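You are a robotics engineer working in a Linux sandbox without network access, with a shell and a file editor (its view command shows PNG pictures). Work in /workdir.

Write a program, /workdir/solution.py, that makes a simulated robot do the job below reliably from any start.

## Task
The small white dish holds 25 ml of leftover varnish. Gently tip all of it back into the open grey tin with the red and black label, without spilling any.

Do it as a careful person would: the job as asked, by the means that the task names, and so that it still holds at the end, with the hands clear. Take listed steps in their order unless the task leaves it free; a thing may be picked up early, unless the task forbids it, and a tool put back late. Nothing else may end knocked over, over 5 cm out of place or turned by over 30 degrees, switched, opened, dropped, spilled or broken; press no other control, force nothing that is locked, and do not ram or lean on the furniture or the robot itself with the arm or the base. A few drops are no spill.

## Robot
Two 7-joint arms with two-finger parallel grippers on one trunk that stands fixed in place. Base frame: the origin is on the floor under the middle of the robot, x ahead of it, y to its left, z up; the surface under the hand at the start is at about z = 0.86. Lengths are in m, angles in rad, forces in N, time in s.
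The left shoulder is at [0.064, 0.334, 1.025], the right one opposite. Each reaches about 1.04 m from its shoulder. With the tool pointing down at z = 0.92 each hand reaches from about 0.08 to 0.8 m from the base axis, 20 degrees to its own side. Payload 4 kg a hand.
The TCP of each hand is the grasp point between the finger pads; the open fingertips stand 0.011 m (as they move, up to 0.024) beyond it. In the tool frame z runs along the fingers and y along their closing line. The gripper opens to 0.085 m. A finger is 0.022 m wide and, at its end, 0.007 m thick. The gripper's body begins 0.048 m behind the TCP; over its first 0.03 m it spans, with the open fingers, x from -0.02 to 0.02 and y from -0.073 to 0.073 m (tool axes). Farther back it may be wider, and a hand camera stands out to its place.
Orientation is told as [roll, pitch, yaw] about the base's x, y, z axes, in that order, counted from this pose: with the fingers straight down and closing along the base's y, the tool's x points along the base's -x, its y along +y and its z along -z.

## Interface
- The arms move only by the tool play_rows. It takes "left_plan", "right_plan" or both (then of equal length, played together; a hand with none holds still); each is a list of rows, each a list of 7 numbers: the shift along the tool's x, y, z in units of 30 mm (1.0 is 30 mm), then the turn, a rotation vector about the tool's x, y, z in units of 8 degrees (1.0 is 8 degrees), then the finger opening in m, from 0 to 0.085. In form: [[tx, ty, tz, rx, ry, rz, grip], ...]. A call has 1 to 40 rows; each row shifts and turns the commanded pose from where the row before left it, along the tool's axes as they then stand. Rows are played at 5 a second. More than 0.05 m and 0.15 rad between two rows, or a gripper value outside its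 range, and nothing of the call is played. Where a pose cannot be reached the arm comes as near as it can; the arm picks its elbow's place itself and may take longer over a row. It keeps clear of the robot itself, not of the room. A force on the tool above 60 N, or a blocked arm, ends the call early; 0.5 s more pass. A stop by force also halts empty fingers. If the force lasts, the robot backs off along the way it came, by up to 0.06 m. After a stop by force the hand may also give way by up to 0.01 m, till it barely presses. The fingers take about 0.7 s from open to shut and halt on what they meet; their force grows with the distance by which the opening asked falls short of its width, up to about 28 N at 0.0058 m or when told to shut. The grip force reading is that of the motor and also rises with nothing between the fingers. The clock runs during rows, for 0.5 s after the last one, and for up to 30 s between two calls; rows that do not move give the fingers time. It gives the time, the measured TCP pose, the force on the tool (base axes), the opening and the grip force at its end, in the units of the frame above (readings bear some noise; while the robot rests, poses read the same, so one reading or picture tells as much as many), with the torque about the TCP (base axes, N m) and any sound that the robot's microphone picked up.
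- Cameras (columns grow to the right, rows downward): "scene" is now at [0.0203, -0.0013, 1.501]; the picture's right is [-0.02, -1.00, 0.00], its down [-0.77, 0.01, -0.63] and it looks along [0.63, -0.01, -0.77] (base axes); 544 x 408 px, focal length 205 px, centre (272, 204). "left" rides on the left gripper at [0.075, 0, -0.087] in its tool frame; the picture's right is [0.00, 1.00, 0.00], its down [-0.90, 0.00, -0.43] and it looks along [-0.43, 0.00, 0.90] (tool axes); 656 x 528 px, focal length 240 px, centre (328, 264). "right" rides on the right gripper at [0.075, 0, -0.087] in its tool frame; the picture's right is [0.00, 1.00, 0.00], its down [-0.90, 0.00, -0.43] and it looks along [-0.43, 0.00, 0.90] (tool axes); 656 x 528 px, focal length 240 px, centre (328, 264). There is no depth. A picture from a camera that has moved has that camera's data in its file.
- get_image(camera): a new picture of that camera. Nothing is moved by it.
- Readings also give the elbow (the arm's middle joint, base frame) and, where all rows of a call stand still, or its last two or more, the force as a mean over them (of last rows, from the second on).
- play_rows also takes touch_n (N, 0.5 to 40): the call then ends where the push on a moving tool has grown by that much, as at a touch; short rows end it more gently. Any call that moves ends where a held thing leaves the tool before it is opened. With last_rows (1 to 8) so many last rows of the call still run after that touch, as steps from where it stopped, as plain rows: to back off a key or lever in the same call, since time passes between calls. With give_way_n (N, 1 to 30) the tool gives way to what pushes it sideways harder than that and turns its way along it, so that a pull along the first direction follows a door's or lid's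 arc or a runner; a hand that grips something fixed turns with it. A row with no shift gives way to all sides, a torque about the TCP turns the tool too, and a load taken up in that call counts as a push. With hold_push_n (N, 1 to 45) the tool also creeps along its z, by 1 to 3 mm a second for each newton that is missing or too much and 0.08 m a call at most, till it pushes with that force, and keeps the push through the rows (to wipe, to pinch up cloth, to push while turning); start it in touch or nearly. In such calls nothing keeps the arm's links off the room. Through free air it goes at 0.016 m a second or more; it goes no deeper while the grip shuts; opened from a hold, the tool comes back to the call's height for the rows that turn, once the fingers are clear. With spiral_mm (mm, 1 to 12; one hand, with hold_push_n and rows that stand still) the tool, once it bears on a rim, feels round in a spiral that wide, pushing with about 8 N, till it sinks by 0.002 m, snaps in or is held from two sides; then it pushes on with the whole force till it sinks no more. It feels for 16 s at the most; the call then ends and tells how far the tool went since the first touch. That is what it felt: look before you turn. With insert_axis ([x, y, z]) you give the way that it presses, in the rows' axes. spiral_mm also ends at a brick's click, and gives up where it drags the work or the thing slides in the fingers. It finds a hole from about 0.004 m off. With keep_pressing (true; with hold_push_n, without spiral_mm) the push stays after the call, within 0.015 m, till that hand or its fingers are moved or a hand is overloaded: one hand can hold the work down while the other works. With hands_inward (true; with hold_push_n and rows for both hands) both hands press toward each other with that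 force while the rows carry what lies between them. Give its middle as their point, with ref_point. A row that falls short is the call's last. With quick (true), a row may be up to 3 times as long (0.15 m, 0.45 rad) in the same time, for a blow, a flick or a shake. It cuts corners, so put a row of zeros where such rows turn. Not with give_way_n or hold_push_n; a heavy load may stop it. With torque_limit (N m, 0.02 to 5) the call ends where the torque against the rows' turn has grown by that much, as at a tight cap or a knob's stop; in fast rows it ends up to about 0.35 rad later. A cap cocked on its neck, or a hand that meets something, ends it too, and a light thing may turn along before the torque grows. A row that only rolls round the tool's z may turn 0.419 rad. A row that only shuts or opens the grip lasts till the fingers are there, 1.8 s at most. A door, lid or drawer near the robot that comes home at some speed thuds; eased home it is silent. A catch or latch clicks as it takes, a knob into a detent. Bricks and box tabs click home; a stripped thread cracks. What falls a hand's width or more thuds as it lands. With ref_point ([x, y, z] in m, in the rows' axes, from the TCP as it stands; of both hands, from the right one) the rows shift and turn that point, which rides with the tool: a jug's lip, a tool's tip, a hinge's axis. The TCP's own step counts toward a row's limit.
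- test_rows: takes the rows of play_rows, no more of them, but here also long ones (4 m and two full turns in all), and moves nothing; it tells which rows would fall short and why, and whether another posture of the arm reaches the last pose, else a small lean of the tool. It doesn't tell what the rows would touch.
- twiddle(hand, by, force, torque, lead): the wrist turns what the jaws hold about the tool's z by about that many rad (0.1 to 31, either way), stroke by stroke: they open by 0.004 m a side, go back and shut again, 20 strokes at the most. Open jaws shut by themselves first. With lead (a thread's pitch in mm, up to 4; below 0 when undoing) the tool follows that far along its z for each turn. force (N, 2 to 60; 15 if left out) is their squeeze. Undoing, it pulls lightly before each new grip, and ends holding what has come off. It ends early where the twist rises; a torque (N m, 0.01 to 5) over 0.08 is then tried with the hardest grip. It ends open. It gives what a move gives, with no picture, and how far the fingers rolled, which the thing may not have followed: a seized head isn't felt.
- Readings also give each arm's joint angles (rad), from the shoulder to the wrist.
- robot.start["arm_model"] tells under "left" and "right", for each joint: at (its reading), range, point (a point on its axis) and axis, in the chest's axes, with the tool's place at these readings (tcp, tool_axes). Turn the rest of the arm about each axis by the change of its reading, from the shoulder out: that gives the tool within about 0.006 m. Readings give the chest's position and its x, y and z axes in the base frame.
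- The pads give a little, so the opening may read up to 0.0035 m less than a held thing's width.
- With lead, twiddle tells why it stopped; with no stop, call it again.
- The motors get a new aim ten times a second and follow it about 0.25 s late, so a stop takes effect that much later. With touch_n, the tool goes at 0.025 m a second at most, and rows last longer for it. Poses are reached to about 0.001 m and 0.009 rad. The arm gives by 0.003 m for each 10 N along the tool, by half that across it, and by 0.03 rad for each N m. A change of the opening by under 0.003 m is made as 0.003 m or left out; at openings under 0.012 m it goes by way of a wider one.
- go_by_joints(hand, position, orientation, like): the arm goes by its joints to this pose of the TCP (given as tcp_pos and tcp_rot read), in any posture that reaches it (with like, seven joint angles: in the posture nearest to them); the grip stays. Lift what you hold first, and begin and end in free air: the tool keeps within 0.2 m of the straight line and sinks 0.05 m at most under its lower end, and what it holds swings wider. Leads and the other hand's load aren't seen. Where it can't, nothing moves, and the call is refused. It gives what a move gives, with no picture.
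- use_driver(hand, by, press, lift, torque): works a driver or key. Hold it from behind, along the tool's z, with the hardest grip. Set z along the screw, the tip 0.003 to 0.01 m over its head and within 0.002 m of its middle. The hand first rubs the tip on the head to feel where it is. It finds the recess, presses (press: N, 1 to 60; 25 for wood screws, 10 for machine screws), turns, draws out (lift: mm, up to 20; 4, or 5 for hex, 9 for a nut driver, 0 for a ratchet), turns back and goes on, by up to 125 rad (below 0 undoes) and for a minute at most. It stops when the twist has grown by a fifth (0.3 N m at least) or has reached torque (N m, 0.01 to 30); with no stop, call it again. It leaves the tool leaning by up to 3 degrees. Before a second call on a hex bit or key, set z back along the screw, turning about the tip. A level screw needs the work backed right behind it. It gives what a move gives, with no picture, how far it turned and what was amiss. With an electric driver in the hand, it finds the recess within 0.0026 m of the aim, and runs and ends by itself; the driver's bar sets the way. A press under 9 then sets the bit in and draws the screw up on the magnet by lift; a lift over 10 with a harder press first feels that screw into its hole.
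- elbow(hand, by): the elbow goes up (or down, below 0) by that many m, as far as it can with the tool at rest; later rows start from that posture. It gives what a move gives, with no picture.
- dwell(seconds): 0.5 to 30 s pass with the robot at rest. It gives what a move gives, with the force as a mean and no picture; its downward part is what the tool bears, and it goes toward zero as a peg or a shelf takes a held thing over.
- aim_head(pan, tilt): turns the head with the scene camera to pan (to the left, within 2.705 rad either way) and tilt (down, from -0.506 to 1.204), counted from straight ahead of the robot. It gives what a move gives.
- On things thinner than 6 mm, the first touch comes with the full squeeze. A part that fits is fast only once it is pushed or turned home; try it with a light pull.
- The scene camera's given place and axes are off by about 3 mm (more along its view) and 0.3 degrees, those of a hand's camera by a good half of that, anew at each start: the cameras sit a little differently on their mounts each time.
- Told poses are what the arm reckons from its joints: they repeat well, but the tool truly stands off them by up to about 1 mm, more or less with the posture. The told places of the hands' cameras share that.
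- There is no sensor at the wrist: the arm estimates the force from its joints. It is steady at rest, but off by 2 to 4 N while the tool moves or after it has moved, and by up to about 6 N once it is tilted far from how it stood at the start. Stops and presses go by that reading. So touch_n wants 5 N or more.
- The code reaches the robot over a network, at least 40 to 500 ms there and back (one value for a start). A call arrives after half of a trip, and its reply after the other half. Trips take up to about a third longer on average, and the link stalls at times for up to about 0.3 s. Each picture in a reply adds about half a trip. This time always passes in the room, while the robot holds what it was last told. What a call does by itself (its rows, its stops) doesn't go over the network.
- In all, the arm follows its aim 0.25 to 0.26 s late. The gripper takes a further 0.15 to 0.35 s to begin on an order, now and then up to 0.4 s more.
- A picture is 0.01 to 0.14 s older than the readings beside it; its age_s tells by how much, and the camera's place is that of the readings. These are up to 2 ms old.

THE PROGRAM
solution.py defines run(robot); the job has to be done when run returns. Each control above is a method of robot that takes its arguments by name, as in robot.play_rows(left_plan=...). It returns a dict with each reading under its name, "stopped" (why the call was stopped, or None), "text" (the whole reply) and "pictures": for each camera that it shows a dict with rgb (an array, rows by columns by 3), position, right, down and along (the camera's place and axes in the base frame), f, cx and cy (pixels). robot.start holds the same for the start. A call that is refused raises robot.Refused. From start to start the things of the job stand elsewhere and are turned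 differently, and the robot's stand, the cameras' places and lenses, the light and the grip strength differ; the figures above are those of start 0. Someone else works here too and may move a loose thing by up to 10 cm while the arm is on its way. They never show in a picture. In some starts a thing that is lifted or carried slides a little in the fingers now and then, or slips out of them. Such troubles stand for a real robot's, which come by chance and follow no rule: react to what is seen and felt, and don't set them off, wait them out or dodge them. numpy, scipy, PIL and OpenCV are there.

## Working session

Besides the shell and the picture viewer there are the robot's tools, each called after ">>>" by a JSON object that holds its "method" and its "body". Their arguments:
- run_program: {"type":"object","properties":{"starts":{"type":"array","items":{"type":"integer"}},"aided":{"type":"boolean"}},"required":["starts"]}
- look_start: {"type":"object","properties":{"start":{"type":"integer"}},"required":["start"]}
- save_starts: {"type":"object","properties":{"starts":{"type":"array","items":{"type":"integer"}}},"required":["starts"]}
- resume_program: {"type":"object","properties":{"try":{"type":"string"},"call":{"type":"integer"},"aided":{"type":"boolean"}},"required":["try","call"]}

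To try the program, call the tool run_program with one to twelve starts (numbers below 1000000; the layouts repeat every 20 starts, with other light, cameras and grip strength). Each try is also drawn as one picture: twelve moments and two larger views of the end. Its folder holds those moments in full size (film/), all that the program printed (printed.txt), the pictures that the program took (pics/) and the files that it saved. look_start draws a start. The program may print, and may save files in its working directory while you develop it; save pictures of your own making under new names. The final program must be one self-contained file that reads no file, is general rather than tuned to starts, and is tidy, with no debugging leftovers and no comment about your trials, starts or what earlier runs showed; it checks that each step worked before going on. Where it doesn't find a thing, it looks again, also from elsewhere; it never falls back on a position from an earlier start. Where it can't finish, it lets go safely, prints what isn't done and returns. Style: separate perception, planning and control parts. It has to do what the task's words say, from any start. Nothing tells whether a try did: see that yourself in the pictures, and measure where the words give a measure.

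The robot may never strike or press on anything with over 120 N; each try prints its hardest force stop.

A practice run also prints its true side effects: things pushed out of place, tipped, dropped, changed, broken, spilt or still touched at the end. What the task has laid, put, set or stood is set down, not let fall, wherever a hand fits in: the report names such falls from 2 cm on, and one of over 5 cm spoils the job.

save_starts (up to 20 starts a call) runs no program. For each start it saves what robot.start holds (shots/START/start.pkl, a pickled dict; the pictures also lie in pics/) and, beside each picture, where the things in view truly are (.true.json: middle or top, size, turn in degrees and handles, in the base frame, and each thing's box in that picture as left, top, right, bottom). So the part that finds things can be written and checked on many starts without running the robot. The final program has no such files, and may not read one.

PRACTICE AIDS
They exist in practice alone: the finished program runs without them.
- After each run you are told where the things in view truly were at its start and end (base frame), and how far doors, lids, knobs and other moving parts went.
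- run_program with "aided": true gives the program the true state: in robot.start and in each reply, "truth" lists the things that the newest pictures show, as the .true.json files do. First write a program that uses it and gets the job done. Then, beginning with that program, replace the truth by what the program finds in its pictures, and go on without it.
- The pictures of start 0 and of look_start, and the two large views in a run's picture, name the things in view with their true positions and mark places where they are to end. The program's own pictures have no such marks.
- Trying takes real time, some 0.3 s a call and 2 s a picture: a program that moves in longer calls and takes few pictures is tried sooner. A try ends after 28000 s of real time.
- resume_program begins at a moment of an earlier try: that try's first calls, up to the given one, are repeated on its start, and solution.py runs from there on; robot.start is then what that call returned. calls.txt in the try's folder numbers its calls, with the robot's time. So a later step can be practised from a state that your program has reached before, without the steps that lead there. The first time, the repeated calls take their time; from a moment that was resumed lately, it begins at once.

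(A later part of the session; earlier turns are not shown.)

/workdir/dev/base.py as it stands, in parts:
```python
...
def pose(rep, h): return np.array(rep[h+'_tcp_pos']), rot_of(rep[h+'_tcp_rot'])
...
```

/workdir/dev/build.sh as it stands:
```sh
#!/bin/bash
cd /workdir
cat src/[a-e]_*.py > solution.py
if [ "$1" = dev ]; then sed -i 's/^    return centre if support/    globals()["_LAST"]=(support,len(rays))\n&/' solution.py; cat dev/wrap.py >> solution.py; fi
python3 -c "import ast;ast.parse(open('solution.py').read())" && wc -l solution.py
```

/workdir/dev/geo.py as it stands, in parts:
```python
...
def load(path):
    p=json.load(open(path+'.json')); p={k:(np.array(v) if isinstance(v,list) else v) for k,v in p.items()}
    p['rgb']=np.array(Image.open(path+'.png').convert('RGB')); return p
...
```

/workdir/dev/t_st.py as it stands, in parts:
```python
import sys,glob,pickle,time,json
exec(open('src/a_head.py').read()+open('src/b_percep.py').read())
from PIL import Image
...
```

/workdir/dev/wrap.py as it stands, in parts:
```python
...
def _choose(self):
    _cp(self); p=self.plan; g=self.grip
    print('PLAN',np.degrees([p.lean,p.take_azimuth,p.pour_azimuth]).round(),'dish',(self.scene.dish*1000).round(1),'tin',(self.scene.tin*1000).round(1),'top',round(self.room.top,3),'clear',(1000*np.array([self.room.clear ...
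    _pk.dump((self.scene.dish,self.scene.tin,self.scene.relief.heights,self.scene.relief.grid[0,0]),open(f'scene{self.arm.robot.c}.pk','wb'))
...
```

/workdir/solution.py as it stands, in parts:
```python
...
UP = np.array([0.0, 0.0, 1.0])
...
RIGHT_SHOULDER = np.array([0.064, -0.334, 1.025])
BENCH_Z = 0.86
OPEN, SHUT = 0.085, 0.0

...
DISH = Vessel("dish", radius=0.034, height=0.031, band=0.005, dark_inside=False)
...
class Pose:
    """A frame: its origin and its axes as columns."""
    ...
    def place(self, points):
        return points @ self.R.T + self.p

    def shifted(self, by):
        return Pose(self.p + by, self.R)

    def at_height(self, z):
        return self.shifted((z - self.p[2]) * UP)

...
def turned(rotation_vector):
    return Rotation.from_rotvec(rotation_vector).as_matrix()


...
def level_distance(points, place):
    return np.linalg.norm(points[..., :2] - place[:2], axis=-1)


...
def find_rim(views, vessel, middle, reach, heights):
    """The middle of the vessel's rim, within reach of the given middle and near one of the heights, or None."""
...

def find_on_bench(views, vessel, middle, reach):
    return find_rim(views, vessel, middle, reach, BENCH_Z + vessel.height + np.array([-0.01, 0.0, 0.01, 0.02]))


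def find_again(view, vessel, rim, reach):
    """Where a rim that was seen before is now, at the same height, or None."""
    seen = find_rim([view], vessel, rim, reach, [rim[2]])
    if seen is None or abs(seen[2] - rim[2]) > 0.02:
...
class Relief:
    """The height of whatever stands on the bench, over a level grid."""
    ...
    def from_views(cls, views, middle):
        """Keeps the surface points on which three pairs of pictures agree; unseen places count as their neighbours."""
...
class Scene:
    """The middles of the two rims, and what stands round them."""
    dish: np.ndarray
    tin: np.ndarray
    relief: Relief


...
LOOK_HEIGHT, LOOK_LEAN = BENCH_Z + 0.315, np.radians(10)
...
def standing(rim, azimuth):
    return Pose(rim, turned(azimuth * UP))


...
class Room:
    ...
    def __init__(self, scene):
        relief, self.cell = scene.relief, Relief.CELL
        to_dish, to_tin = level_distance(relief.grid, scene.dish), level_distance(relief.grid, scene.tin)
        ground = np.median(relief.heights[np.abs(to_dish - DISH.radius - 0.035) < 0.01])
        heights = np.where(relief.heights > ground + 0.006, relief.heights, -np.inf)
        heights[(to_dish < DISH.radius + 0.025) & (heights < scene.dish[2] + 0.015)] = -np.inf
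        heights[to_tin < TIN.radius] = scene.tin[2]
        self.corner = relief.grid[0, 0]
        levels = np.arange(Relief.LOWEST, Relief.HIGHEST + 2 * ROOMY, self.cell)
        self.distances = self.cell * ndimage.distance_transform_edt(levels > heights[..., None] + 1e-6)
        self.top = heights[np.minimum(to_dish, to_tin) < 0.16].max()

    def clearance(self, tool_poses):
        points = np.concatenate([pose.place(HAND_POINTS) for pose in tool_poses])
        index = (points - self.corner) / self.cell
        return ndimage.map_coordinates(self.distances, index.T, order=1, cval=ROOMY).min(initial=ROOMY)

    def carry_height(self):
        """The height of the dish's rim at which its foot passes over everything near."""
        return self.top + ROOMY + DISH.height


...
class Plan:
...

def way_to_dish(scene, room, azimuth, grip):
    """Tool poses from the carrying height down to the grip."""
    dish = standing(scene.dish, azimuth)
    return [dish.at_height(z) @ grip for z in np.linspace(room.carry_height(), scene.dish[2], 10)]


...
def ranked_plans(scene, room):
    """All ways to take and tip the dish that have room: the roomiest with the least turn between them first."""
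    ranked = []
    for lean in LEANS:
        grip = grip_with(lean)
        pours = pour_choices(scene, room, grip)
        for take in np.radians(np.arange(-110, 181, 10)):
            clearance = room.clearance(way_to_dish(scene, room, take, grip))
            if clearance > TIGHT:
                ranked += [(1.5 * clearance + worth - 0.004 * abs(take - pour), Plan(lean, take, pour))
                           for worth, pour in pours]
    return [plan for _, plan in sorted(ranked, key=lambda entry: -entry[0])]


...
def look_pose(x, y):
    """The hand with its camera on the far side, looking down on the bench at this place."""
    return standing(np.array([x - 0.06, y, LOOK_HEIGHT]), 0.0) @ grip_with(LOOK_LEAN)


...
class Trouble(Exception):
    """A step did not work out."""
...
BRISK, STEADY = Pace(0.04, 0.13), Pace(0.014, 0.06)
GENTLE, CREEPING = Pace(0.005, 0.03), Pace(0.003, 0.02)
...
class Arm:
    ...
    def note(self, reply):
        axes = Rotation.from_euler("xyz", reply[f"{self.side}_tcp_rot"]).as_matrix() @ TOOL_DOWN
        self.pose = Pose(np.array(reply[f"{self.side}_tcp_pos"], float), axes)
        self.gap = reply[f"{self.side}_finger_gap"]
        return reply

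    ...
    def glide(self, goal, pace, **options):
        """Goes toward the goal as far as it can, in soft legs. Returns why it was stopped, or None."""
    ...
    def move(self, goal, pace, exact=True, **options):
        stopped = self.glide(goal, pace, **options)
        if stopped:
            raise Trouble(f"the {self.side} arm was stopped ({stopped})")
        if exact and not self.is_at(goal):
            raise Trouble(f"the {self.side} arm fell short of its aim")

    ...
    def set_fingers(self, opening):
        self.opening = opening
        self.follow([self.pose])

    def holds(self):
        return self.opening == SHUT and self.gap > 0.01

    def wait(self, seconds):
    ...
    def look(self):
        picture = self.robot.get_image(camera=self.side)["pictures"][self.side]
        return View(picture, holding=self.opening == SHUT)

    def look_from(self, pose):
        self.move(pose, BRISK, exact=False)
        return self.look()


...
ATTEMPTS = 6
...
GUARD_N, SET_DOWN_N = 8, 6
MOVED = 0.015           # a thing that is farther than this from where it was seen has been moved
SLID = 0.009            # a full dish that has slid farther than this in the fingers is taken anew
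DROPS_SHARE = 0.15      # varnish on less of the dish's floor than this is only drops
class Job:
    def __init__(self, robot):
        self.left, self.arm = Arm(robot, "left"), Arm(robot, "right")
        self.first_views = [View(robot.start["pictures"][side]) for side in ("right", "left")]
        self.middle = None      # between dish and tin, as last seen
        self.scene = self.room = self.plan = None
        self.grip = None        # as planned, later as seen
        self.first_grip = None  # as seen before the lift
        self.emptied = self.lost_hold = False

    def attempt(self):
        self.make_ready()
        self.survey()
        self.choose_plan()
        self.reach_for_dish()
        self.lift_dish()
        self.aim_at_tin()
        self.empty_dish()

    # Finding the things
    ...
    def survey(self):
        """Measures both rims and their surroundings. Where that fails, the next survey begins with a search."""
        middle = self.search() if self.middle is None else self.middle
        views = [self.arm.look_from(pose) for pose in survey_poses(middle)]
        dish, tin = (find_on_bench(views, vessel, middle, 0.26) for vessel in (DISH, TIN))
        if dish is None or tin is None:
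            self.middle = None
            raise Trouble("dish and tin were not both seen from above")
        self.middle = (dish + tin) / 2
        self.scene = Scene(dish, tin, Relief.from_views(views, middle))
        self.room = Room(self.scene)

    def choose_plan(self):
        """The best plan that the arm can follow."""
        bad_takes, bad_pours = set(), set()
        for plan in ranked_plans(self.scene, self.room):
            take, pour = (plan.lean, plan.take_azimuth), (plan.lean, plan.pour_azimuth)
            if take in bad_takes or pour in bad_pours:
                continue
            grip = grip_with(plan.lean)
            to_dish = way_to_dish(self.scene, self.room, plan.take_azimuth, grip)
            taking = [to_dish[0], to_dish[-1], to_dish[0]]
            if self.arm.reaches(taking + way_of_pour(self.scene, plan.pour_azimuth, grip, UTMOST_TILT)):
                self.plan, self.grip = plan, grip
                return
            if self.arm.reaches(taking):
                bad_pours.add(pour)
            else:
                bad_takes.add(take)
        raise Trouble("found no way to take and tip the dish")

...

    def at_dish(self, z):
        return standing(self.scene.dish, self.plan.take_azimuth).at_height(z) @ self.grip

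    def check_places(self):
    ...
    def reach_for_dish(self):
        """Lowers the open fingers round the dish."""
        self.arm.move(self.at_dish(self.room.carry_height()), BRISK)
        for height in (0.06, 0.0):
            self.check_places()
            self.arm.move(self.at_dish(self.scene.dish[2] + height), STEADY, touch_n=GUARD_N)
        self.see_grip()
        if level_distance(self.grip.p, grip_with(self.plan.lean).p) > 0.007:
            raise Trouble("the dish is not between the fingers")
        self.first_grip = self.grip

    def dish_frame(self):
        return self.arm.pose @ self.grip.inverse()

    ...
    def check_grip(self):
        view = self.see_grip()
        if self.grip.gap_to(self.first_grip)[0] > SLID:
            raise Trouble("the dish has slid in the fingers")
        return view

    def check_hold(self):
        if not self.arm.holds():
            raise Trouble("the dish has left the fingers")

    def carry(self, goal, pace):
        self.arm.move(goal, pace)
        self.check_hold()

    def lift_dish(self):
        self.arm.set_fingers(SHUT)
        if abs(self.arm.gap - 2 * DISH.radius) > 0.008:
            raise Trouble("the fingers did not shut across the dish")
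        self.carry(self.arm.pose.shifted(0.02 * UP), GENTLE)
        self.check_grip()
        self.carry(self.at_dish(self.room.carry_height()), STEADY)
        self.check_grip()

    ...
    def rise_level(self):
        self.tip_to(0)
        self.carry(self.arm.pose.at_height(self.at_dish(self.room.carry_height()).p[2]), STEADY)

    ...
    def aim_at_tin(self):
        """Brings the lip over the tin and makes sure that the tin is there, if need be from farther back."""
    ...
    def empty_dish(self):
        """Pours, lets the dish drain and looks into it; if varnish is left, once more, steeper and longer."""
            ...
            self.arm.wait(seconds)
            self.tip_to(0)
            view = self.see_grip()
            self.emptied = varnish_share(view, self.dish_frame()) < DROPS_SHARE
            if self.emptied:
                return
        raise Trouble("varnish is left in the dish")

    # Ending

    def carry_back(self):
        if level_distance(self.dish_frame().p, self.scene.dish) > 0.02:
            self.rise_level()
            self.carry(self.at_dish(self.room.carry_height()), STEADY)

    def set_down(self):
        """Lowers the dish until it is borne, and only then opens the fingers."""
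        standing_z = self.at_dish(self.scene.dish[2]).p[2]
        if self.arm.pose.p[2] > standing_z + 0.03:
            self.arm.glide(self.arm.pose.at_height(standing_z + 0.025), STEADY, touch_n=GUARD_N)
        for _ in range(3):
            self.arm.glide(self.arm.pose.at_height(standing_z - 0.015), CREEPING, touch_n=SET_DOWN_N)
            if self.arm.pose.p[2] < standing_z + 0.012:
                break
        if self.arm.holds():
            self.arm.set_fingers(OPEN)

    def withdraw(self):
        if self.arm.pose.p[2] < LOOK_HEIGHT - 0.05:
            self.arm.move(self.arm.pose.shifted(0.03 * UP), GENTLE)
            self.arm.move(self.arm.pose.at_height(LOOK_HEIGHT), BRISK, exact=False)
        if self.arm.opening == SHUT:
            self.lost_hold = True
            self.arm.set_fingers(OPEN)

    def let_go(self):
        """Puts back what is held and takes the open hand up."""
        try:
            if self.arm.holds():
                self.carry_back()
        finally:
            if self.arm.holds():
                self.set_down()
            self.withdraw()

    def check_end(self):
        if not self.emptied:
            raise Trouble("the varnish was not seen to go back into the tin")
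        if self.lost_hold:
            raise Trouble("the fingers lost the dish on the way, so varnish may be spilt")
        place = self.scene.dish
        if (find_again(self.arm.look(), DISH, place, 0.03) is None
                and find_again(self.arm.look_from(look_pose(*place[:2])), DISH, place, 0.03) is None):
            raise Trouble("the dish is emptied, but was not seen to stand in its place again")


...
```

View /workdir/pics/b.png

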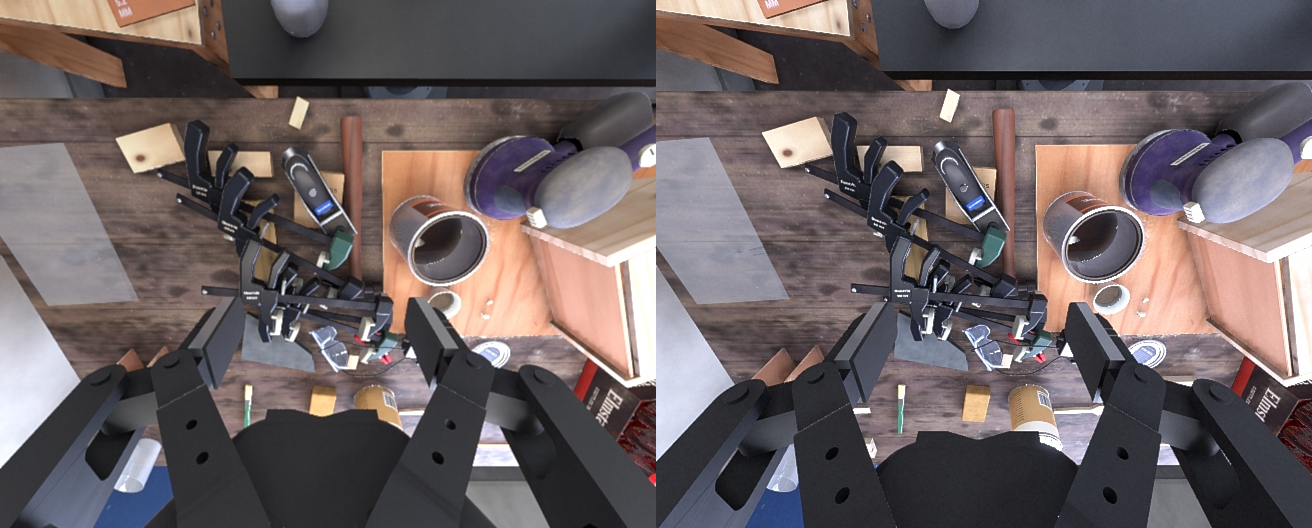

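```bash
cd /workdir && cp -r src dev/src_v1 && python3 - <<'EOF'
import re
def sub(path, old, new):
    s = open(path).read()
    assert s.count(old) == 1, (path, old, s.count(old))
    open(path, "w").write(s.replace(old, new))

A, B, C, D, E = (f"src/{n}.py" for n in ("a_head", "b_percep", "c_plan", "d_ctrl", "e_job"))

sub(A, "BENCH_Z = 0.86\n", "BODY_FRONT_X, BENCH_Z = 0.18, 0.86\n")

sub(B, '''def find_on_bench(views, vessel, middle, reach):
    return find_rim(views, vessel, middle, reach, BENCH_Z + vessel.height + np.array([-0.01, 0.0, 0.01, 0.02]))
''', '''def find_on_bench(views, vessel, middle, reach):
    """The rim of the vessel standing upright in front of the robot's own round joints, or None."""
    rim = find_rim(views, vessel, middle, reach, BENCH_Z + vessel.height + np.array([-0.01, 0.0, 0.01, 0.02]))
    if rim is None or rim[0] < BODY_FRONT_X or rim[2] < BENCH_Z + vessel.height / 2:
        return None
    return rim
''')
sub(B, '''    """The middles of the two rims, and what stands round them."""
    dish: np.ndarray
    tin: np.ndarray
''', '''    """The middles of the two rims, where that of the dish is to end, and what stands round them."""
    dish: np.ndarray
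    tin: np.ndarray
    home: np.ndarray
''')

sub(C, '''        to_dish, to_tin = level_distance(relief.grid, scene.dish), level_distance(relief.grid, scene.tin)
''', '''        to_dish, to_tin, to_home = (level_distance(relief.grid, rim) for rim in (scene.dish, scene.tin, scene.home))
''')
sub(C, "heights[np.minimum(to_dish, to_tin) < 0.16].max()", "heights[np.min([to_dish, to_tin, to_home], axis=0) < 0.16].max()")
sub(C, '''def way_to_dish(scene, room, azimuth, grip):
    """Tool poses from the carrying height down to the grip."""
    dish = standing(scene.dish, azimuth)
    return [dish.at_height(z) @ grip for z in np.linspace(room.carry_height(), scene.dish[2], 10)]
''', '''def ways_down(scene, room, azimuth, grip):
    """Tool poses from the carrying height down: one way to take the dish and one to set it in its home."""
    return [[standing(rim, azimuth).at_height(z) @ grip for z in np.linspace(room.carry_height(), rim[2], 10)]
            for rim in (scene.dish, scene.home)]
''')
sub(C, "clearance = room.clearance(way_to_dish(scene, room, take, grip))", "clearance = min(room.clearance(way) for way in ways_down(scene, room, take, grip))")

sub(D, '''        self.gap = reply[f"{self.side}_finger_gap"]
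''', '''        self.gap, self.squeeze = reply[f"{self.side}_finger_gap"], reply[f"{self.side}_gripper_force"]
''')
sub(D, '''        return self.opening == SHUT and self.gap > 0.01
''', '''        """Empty fingers are either shut all the way or halted and slack."""
        return self.opening == SHUT and self.gap > 0.01 and self.squeeze > 5
''')

sub(E, '''SLID = 0.009 ''', '''AT_HOME = 0.025         # a dish that ends farther than this from where it stood is fetched back
SLID = 0.009 ''')
sub(E, '''        self.scene = self.room = self.plan = None
''', '''        self.home = None        # where the dish stood when it was first taken
        self.scene = self.room = self.plan = None
''')
sub(E, "self.emptied = self.lost_hold = False", "self.emptied = self.at_home = self.lost_full = False")
sub(E, '''        self.aim_at_tin()
        self.empty_dish()
''', '''        if not self.emptied:
            self.aim_at_tin()
            self.empty_dish()
''')
sub(E, "Scene(dish, tin, Relief.from_views(views, middle))", "Scene(dish, tin, dish if self.home is None else self.home, Relief.from_views(views, middle))")
sub(E, '''            to_dish = way_to_dish(self.scene, self.room, plan.take_azimuth, grip)
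            taking = [to_dish[0], to_dish[-1], to_dish[0]]
''', '''            taking = [way[k] for way in ways_down(self.scene, self.room, plan.take_azimuth, grip) for k in (0, -1, 0)]
''')
sub(E, '''    def at_dish(self, z):
        return standing(self.scene.dish, self.plan.take_azimuth).at_height(z) @ self.grip
''', '''    def at_rim(self, rim):
        """The tool's pose for a level dish with its rim there."""
        return standing(rim, self.plan.take_azimuth) @ self.grip

    def high_over(self, rim):
        return self.at_rim(np.array([*rim[:2], self.room.carry_height()]))
''')
sub(E, "self.arm.move(self.at_dish(self.room.carry_height()), BRISK)", "self.arm.move(self.high_over(self.scene.dish), BRISK)")
sub(E, "self.arm.move(self.at_dish(self.scene.dish[2] + height), STEADY, touch_n=GUARD_N)", "self.arm.move(self.at_rim(self.scene.dish + height * UP), STEADY, touch_n=GUARD_N)")
sub(E, '''            raise Trouble("the fingers did not shut across the dish")
        self.carry(self.arm.pose.shifted(0.02 * UP), GENTLE)
        self.check_grip()
        self.carry(self.at_dish(self.room.carry_height()), STEADY)
''', '''            self.arm.set_fingers(OPEN)
            raise Trouble("the fingers did not shut across the dish")
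        if self.home is None:
            self.home = self.scene.dish
        self.carry(self.arm.pose.shifted(0.02 * UP), GENTLE)
        self.check_grip()
        self.carry(self.high_over(self.scene.dish), STEADY)
''')
sub(E, "self.arm.pose.at_height(self.at_dish(self.room.carry_height()).p[2])", "self.arm.pose.at_height(self.high_over(self.home).p[2])")
s = open(E).read()
s = s[:s.index("    # Ending")] + '''    # Ending

    def carry_home(self):
        if self.arm.holds() and level_distance(self.dish_frame().p, self.home) > MOVED:
            self.rise_level()
            self.carry(self.high_over(self.home), STEADY)

    def set_down(self):
        """Lowers a held dish until it is borne, and only then opens the fingers."""
        if not self.arm.holds():
            return
        standing_z = self.at_rim(self.home).p[2]
        if self.arm.pose.p[2] > standing_z + 0.03:
            self.arm.glide(self.arm.pose.at_height(standing_z + 0.025), STEADY, touch_n=GUARD_N)
            self.check_hold()
        for _ in range(3):
            self.arm.glide(self.arm.pose.at_height(standing_z - 0.015), CREEPING, touch_n=SET_DOWN_N)
            self.check_hold()
            if self.arm.pose.p[2] < standing_z + 0.012:
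                break
        self.arm.set_fingers(OPEN)

    def withdraw(self):
        """Takes the empty hand up and leaves it open."""
        if self.arm.opening == SHUT and not self.emptied:
            self.lost_full = True
        if self.arm.pose.p[2] < LOOK_HEIGHT - 0.05:
            self.arm.move(self.arm.pose.shifted(0.03 * UP), GENTLE)
            self.arm.move(self.arm.pose.at_height(LOOK_HEIGHT), BRISK, exact=False)
        if self.arm.opening == SHUT:
            self.arm.set_fingers(OPEN)

    def check_home(self):
        """Looks whether the emptied dish stands where it stood, if need be once more from straight above."""
        if not self.emptied:
            return
        dish = find_again(self.arm.look(), DISH, self.home, AT_HOME)
        if dish is None:
            dish = find_again(self.arm.look_from(look_pose(*self.home[:2])), DISH, self.home, AT_HOME)
        if dish is None or level_distance(dish, self.home) > AT_HOME:
            raise Trouble("the dish was not seen in its place")
        self.at_home = True

    def report(self):
        if not self.emptied:
            return "Not done: the varnish was not seen to go back into the tin."
        if self.lost_full:
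            return "Not done: the dish left the fingers before it was emptied, so varnish may be spilt."
        if not self.at_home:
            return "Not done: the varnish is in the tin, but the dish is not back in its place."
        return "Done: the varnish is in the tin and the dish stands in its place."


def run(robot):
    job = Job(robot)
    for _ in range(ATTEMPTS):
        for step in (job.attempt, job.carry_home, job.set_down, job.withdraw, job.check_home):
            try:
                step()
            except (Trouble, robot.Refused) as trouble:
                print(f"Trouble: {trouble}.")
        if job.at_home:
            break
    print(job.report())
'''
open(E, "w").write(s)
sub("dev/wrap.py", "self.room.clearance(way_to_dish(self.scene,self.room,p.take_azimuth,g))", "*map(self.room.clearance,ways_down(self.scene,self.room,p.take_azimuth,g))")
EOF
dev/build.sh && awk 'length>120' solution.py; grep -n "at_dish\|way_to_dish\|lost_hold" solution.py; python3 -m pyflakes solution.py 2>&1 | head; dev/build.sh dev
```

```text
879 solution.py
python3.13: No module named pyflakes
930 solution.py
```

>>> {"method": "run_program", "body": {"starts": [341221], "aided": true}}

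```text
start 341221: the program ran to its end; ended at 115 s after 49 calls; force stops 0; side effects: none; picture: runs/033_start341221/film.png
truly, at the start (base frame, m): glue dish middle [0.543, -0.018, 0.881], turned 0.0 degrees; polyurethane tin middle [0.357, -0.121, 0.926], turned -137.0 degrees; speed dial middle [0.238, 0.053, 1.012], turned to 100.0 degrees (shut 0.0, open 200.0); sander switch middle [0.307, -0.03, 0.999], slid to -0.004 (shut -0.004, open 0.004); orbital sander middle [0.255, 0.031, 0.951], turned 128.0 degrees; green-jawed bar clamp middle [0.345, -0.406, 0.904], turned 70.0 degrees; beer caddy middle [0.392, 0.256, 0.942], turned 32.0 degrees; block plane middle [0.3, -0.297, 0.926], turned 33.0 degrees; black-jawed bar clamp middle [0.4, -0.383, 0.915], turned 60.0 degrees; black-jawed bar clamp middle [0.49, -0.331, 0.945], turned 79.0 degrees; clamp trigger middle [0.401, -0.363, 0.948], turned to -0.0 degrees (shut 0.0, open 22.0); cardboard box lid middle [0.307, -0.3, 0.904], turned to -0.0 degrees (shut 0.0, open 150.0); clamp release lever middle [0.435, -0.357, 0.948], turned to -0.0 degrees (shut 0.0, open 14.0); clamp trigger middle [0.313, -0.379, 0.942], turned to -0.0 degrees (shut 0.0, open 22.0); dust box middle [0.209, 0.09, 0.912], turned 128.0 degrees; claw hammer middle [0.346, -0.249, 0.872], turned 4.0 degrees
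truly, at the end (base frame, m): glue dish middle [0.545, -0.015, 0.881], turned 11.0 degrees; polyurethane tin middle [0.357, -0.121, 0.926], turned -137.0 degrees; glue cap middle [0.447, 0.572, 1.097], turned 28.0 degrees; sander switch middle [0.307, -0.03, 0.999], slid to -0.004 (shut -0.004, open 0.004); mains adapter middle [0.632, -0.097, 0.88], turned 82.0 degrees; wood shaving middle [0.553, 0.052, 0.871], turned 175.0 degrees; wood shaving middle [0.519, 0.053, 0.869], turned -130.0 degrees; green-jawed bar clamp middle [0.554, -0.309, 0.913], turned 68.0 degrees; black-jawed bar clamp middle [0.491, -0.331, 0.945], turned 79.0 degrees; wood shaving middle [0.418, -0.025, 0.871], turned 120.0 degrees; bottle cap middle [0.706, 0.451, 1.09], turned -23.0 degrees; black-jawed bar clamp middle [0.502, -0.309, 0.895], turned 79.0 degrees; bottle cap middle [0.717, 0.385, 1.09], turned -70.0 degrees; barrel plug middle [0.697, -0.054, 0.864], turned 100.0 degrees; spring clamp handle middle [0.63, -0.161, 0.869], turned to -0.0 degrees (shut 0.0, open 34.0); beer caddy middle [0.392, 0.256, 0.942], turned 32.0 degrees
truly, parts that move: speed dial turns from 0 (shut) to 200 (open) degrees: 100 at the start, 100 to 100 on the way, 100 at the end; sander switch slides from -4 (shut) to 4 (open) mm: -4 at the start, -4 to -4 on the way, -4 at the end; clamp trigger turns from 0 (shut) to 22 (open) degrees: -0 at the start, -0 to -0 on the way, -0 at the end; cardboard box lid turns from 0 (shut) to 150 (open) degrees: -0 at the start, -0 to -0 on the way, -0 at the end; clamp release lever turns from 0 (shut) to 14 (open) degrees: -0 at the start, -0 to -0 on the way, -0 at the end; clamp trigger turns from 0 (shut) to 22 (open) degrees: -0 at the start, -0 to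 -0 on the way, -0 at the end; clamp release lever turns from 0 (shut) to 14 (open) degrees: -0 at the start, -0 to -0 on the way, -0 at the end; clamp release lever turns from 0 (shut) to 14 (open) degrees: -0 at the start, -0 to -0 on the way, -0 at the end
Done: the varnish is in the tin and the dish stands in its place.
```

```bash
cd /workdir && cat > dev/resume_drop.py <<'EOF'

_init = Job.__init__
def _resumed(self, robot):
    robot.start = dict(robot.start, pictures={s: robot.get_image(camera=s)["pictures"][s] for s in ("left", "right")})
    _init(self, robot)
    self.first_views = []
    self.home = np.array([0.5445, -0.0173, 0.895]); self.middle = (self.home + [0.357, -0.121, 0.985]) / 2
    self.emptied = True; self.arm.opening = SHUT; self.plan = Plan(0.63, -0.52, -0.77)
    print("holds:", self.arm.holds(), self.arm.gap, self.arm.squeeze)
    self.attempt = lambda: (delattr(self, "attempt"), None)[1]
Job.__init__ = _resumed
EOF
dev/build.sh dev; cat dev/resume_drop.py >> solution.py
```

```text
930 solution.py
```

>>> {"method": "resume_program", "body": {"try": "028_start341221", "call": 44, "aided": true}}

```text
start 341221: the program crashed; ended at 104 s after 2 calls; force stops 0; side effects: glue dish is still touched; picture: runs/034_start341221/film.png
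truly, at the start (base frame, m): glue dish middle [0.543, -0.018, 0.881], turned 0.0 degrees; polyurethane tin middle [0.357, -0.121, 0.926], turned -137.0 degrees; speed dial middle [0.238, 0.053, 1.012], turned to 100.0 degrees (shut 0.0, open 200.0); sander switch middle [0.307, -0.03, 0.999], slid to -0.004 (shut -0.004, open 0.004); orbital sander middle [0.255, 0.031, 0.951], turned 128.0 degrees; green-jawed bar clamp middle [0.345, -0.406, 0.904], turned 70.0 degrees; beer caddy middle [0.392, 0.256, 0.942], turned 32.0 degrees; block plane middle [0.3, -0.297, 0.926], turned 33.0 degrees; black-jawed bar clamp middle [0.4, -0.383, 0.915], turned 60.0 degrees; black-jawed bar clamp middle [0.49, -0.331, 0.945], turned 79.0 degrees; clamp trigger middle [0.401, -0.363, 0.948], turned to -0.0 degrees (shut 0.0, open 22.0); cardboard box lid middle [0.307, -0.3, 0.904], turned to -0.0 degrees (shut 0.0, open 150.0); clamp release lever middle [0.435, -0.357, 0.948], turned to -0.0 degrees (shut 0.0, open 14.0); clamp trigger middle [0.313, -0.379, 0.942], turned to -0.0 degrees (shut 0.0, open 22.0); dust box middle [0.209, 0.09, 0.912], turned 128.0 degrees; claw hammer middle [0.346, -0.249, 0.872], turned 4.0 degrees
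truly, at the end (base frame, m): glue dish middle [0.542, -0.017, 0.908], turned -3.0 degrees; polyurethane tin middle [0.357, -0.121, 0.926], turned -137.0 degrees; wood shaving middle [0.553, 0.052, 0.871], turned 175.0 degrees; wood shaving middle [0.616, -0.018, 0.863], turned -20.0 degrees; wood shaving middle [0.519, 0.053, 0.869], turned -130.0 degrees; mains adapter middle [0.632, -0.097, 0.88], turned 82.0 degrees; wood shaving middle [0.418, -0.025, 0.871], turned 120.0 degrees; barrel plug middle [0.697, -0.054, 0.864], turned 100.0 degrees; spring clamp handle middle [0.63, -0.161, 0.869], turned to -0.0 degrees (shut 0.0, open 34.0); polyurethane tin lid middle [0.68, 0.1, 0.863], turned 90.0 degrees; green-jawed bar clamp middle [0.554, -0.309, 0.913], turned 68.0 degrees; black-jawed bar clamp middle [0.502, -0.309, 0.895], turned 79.0 degrees; plywood work board middle [0.424, 0.1, 0.863], turned 90.0 degrees; spring clamp middle [0.648, -0.184, 0.869], turned -146.0 degrees; black-jawed bar clamp middle [0.491, -0.331, 0.945], turned 79.0 degrees; adapter lead middle [0.661, -0.205, 0.886]
truly, parts that move: speed dial turns from 0 (shut) to 200 (open) degrees: 100 at the start, 100 to 100 on the way, 100 at the end; sander switch slides from -4 (shut) to 4 (open) mm: -4 at the start, -4 to -4 on the way, -4 at the end; clamp trigger turns from 0 (shut) to 22 (open) degrees: -0 at the start, -0 to -0 on the way, -0 at the end; cardboard box lid turns from 0 (shut) to 150 (open) degrees: -0 at the start, -0 to -0 on the way, -0 at the end; clamp release lever turns from 0 (shut) to 14 (open) degrees: -0 at the start, -0 to -0 on the way, -0 at the end; clamp trigger turns from 0 (shut) to 22 (open) degrees: -0 at the start, -0 to -0 on the way, -0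 at the end; spring clamp handle turns from 0 (shut) to 34 (open) degrees: -0 at the start, -0 to -0 on the way, -0 at the end
holds: True 0.066 41.6
Traceback (most recent call last):
  File "solution.py", line 930, in run
    _run(_Spy(robot))
    ~~~~^^^^^^^^^^^^^
  File "solution.py", line 875, in run
    step()
    ~~~~^^
  File "solution.py", line 820, in carry_home
    if self.arm.holds() and level_distance(self.dish_frame().p, self.home) > MOVED:
                                           ~~~~~~~~~~~~~~~^^
  File "solution.py", line 720, in dish_frame
    return self.arm.pose @ self.grip.inverse()
                           ^^^^^^^^^^^^^^^^^
AttributeError: 'NoneType' object has no attribute 'inverse'
```

```bash
cd /workdir && cut -c1-190 runs/034_start341221/log.txt | grep -v "look_from"; dev/build.sh
```

```text
  0  103.4 star __init__                               p[547, -19, 918] g66.0 F[-1.1, -0.1, 1.2] D[542, -17, 907] y-3.0 t1 rel[-10.9, 0.9, 6.2] T[357, -121] q[0.634, 0.728, -0.426, 1.504, 1.
  1  103.4 get_ _resumed                               p[547, -19, 918] g66.0 F[-1.1, -0.1, 1.2] D[542, -17, 907] y-3.0 t1 rel[-10.9, 0.9, 6.2] T[357, -121]
  2  103.4 get_ _resumed                               p[547, -19, 918] g66.0 F[-1.1, -0.1, 1.2] D[542, -17, 908] y-3.0 t1 rel[-10.3, 0.9, 5.4] T[357, -121]
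879 solution.py
```

```bash
cd /workdir && cat > dev/fake_drop.py <<'EOF'

_done = []
def _case(self):
    return CASES[int(round(abs(self.arm.robot.start['right_tcp_pos'][0]) * 1e4 + abs(self.arm.robot.start['left_tcp_pos'][1]) * 1e4)) % len(CASES)]
def _drop(self):
    self.arm.set_fingers(OPEN); self.arm.set_fingers(SHUT); self.check_hold()
_sd, _ld = Job.set_down, Job.lift_dish
def _set_down(self):
    c = _case(self)
    if not _done and self.emptied and c[0] == "empty":
        _done.append(1); print("fake", c)
        spot = self.home + [c[1], c[2], 0]
        self.arm.move(self.high_over(spot), STEADY)
        self.arm.move(standing(spot + c[3] * UP, self.plan.take_azimuth) @ Pose(np.zeros(3), turned([0, c[4], 0])) @ self.grip, STEADY)
        _drop(self)
    _sd(self)
def _lift(self):
    _ld(self); c = _case(self)
    if not _done and c[0] == "full":
        _done.append(1); print("fake", c)
        spot = self.home + [c[1], c[2], 0]
        self.arm.move(self.high_over(spot), STEADY)
        self.arm.move(self.at_rim(spot + c[3] * UP), STEADY)
        _drop(self)
Job.set_down, Job.lift_dish = _set_down, _lift
EOF
dev/build.sh dev; cat dev/fake_drop.py >> solution.py
echo 'CASES=[("empty",-0.023,-0.06,0.10,0),("empty",-0.04,0.04,0.08,0),("empty",0.07,0.03,0.10,0),("empty",0.0,-0.045,0.10,0.5),("full",-0.02,-0.04,0.006,0)]' >> solution.py
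python3 - <<'EOF'
import pickle
for s in range(20):
    st=pickle.load(open(f'/workdir/shots/{s}/start.pkl','rb'))
    print(s,int(round(abs(st['right_tcp_pos'][0])*1e4+abs(st['left_tcp_pos'][1])*1e4))%5,end='; ')
EOF
```

```text
930 solution.py
0 4; 1 2; 2 1; 3 4; 4 0; 5 0; 6 4; 7 4; 8 0; 9 4; 10 1; 11 0; 12 3; 13 3; 14 1; 15 4; 16 3; 17 3; 18 1; 19 1; 
```

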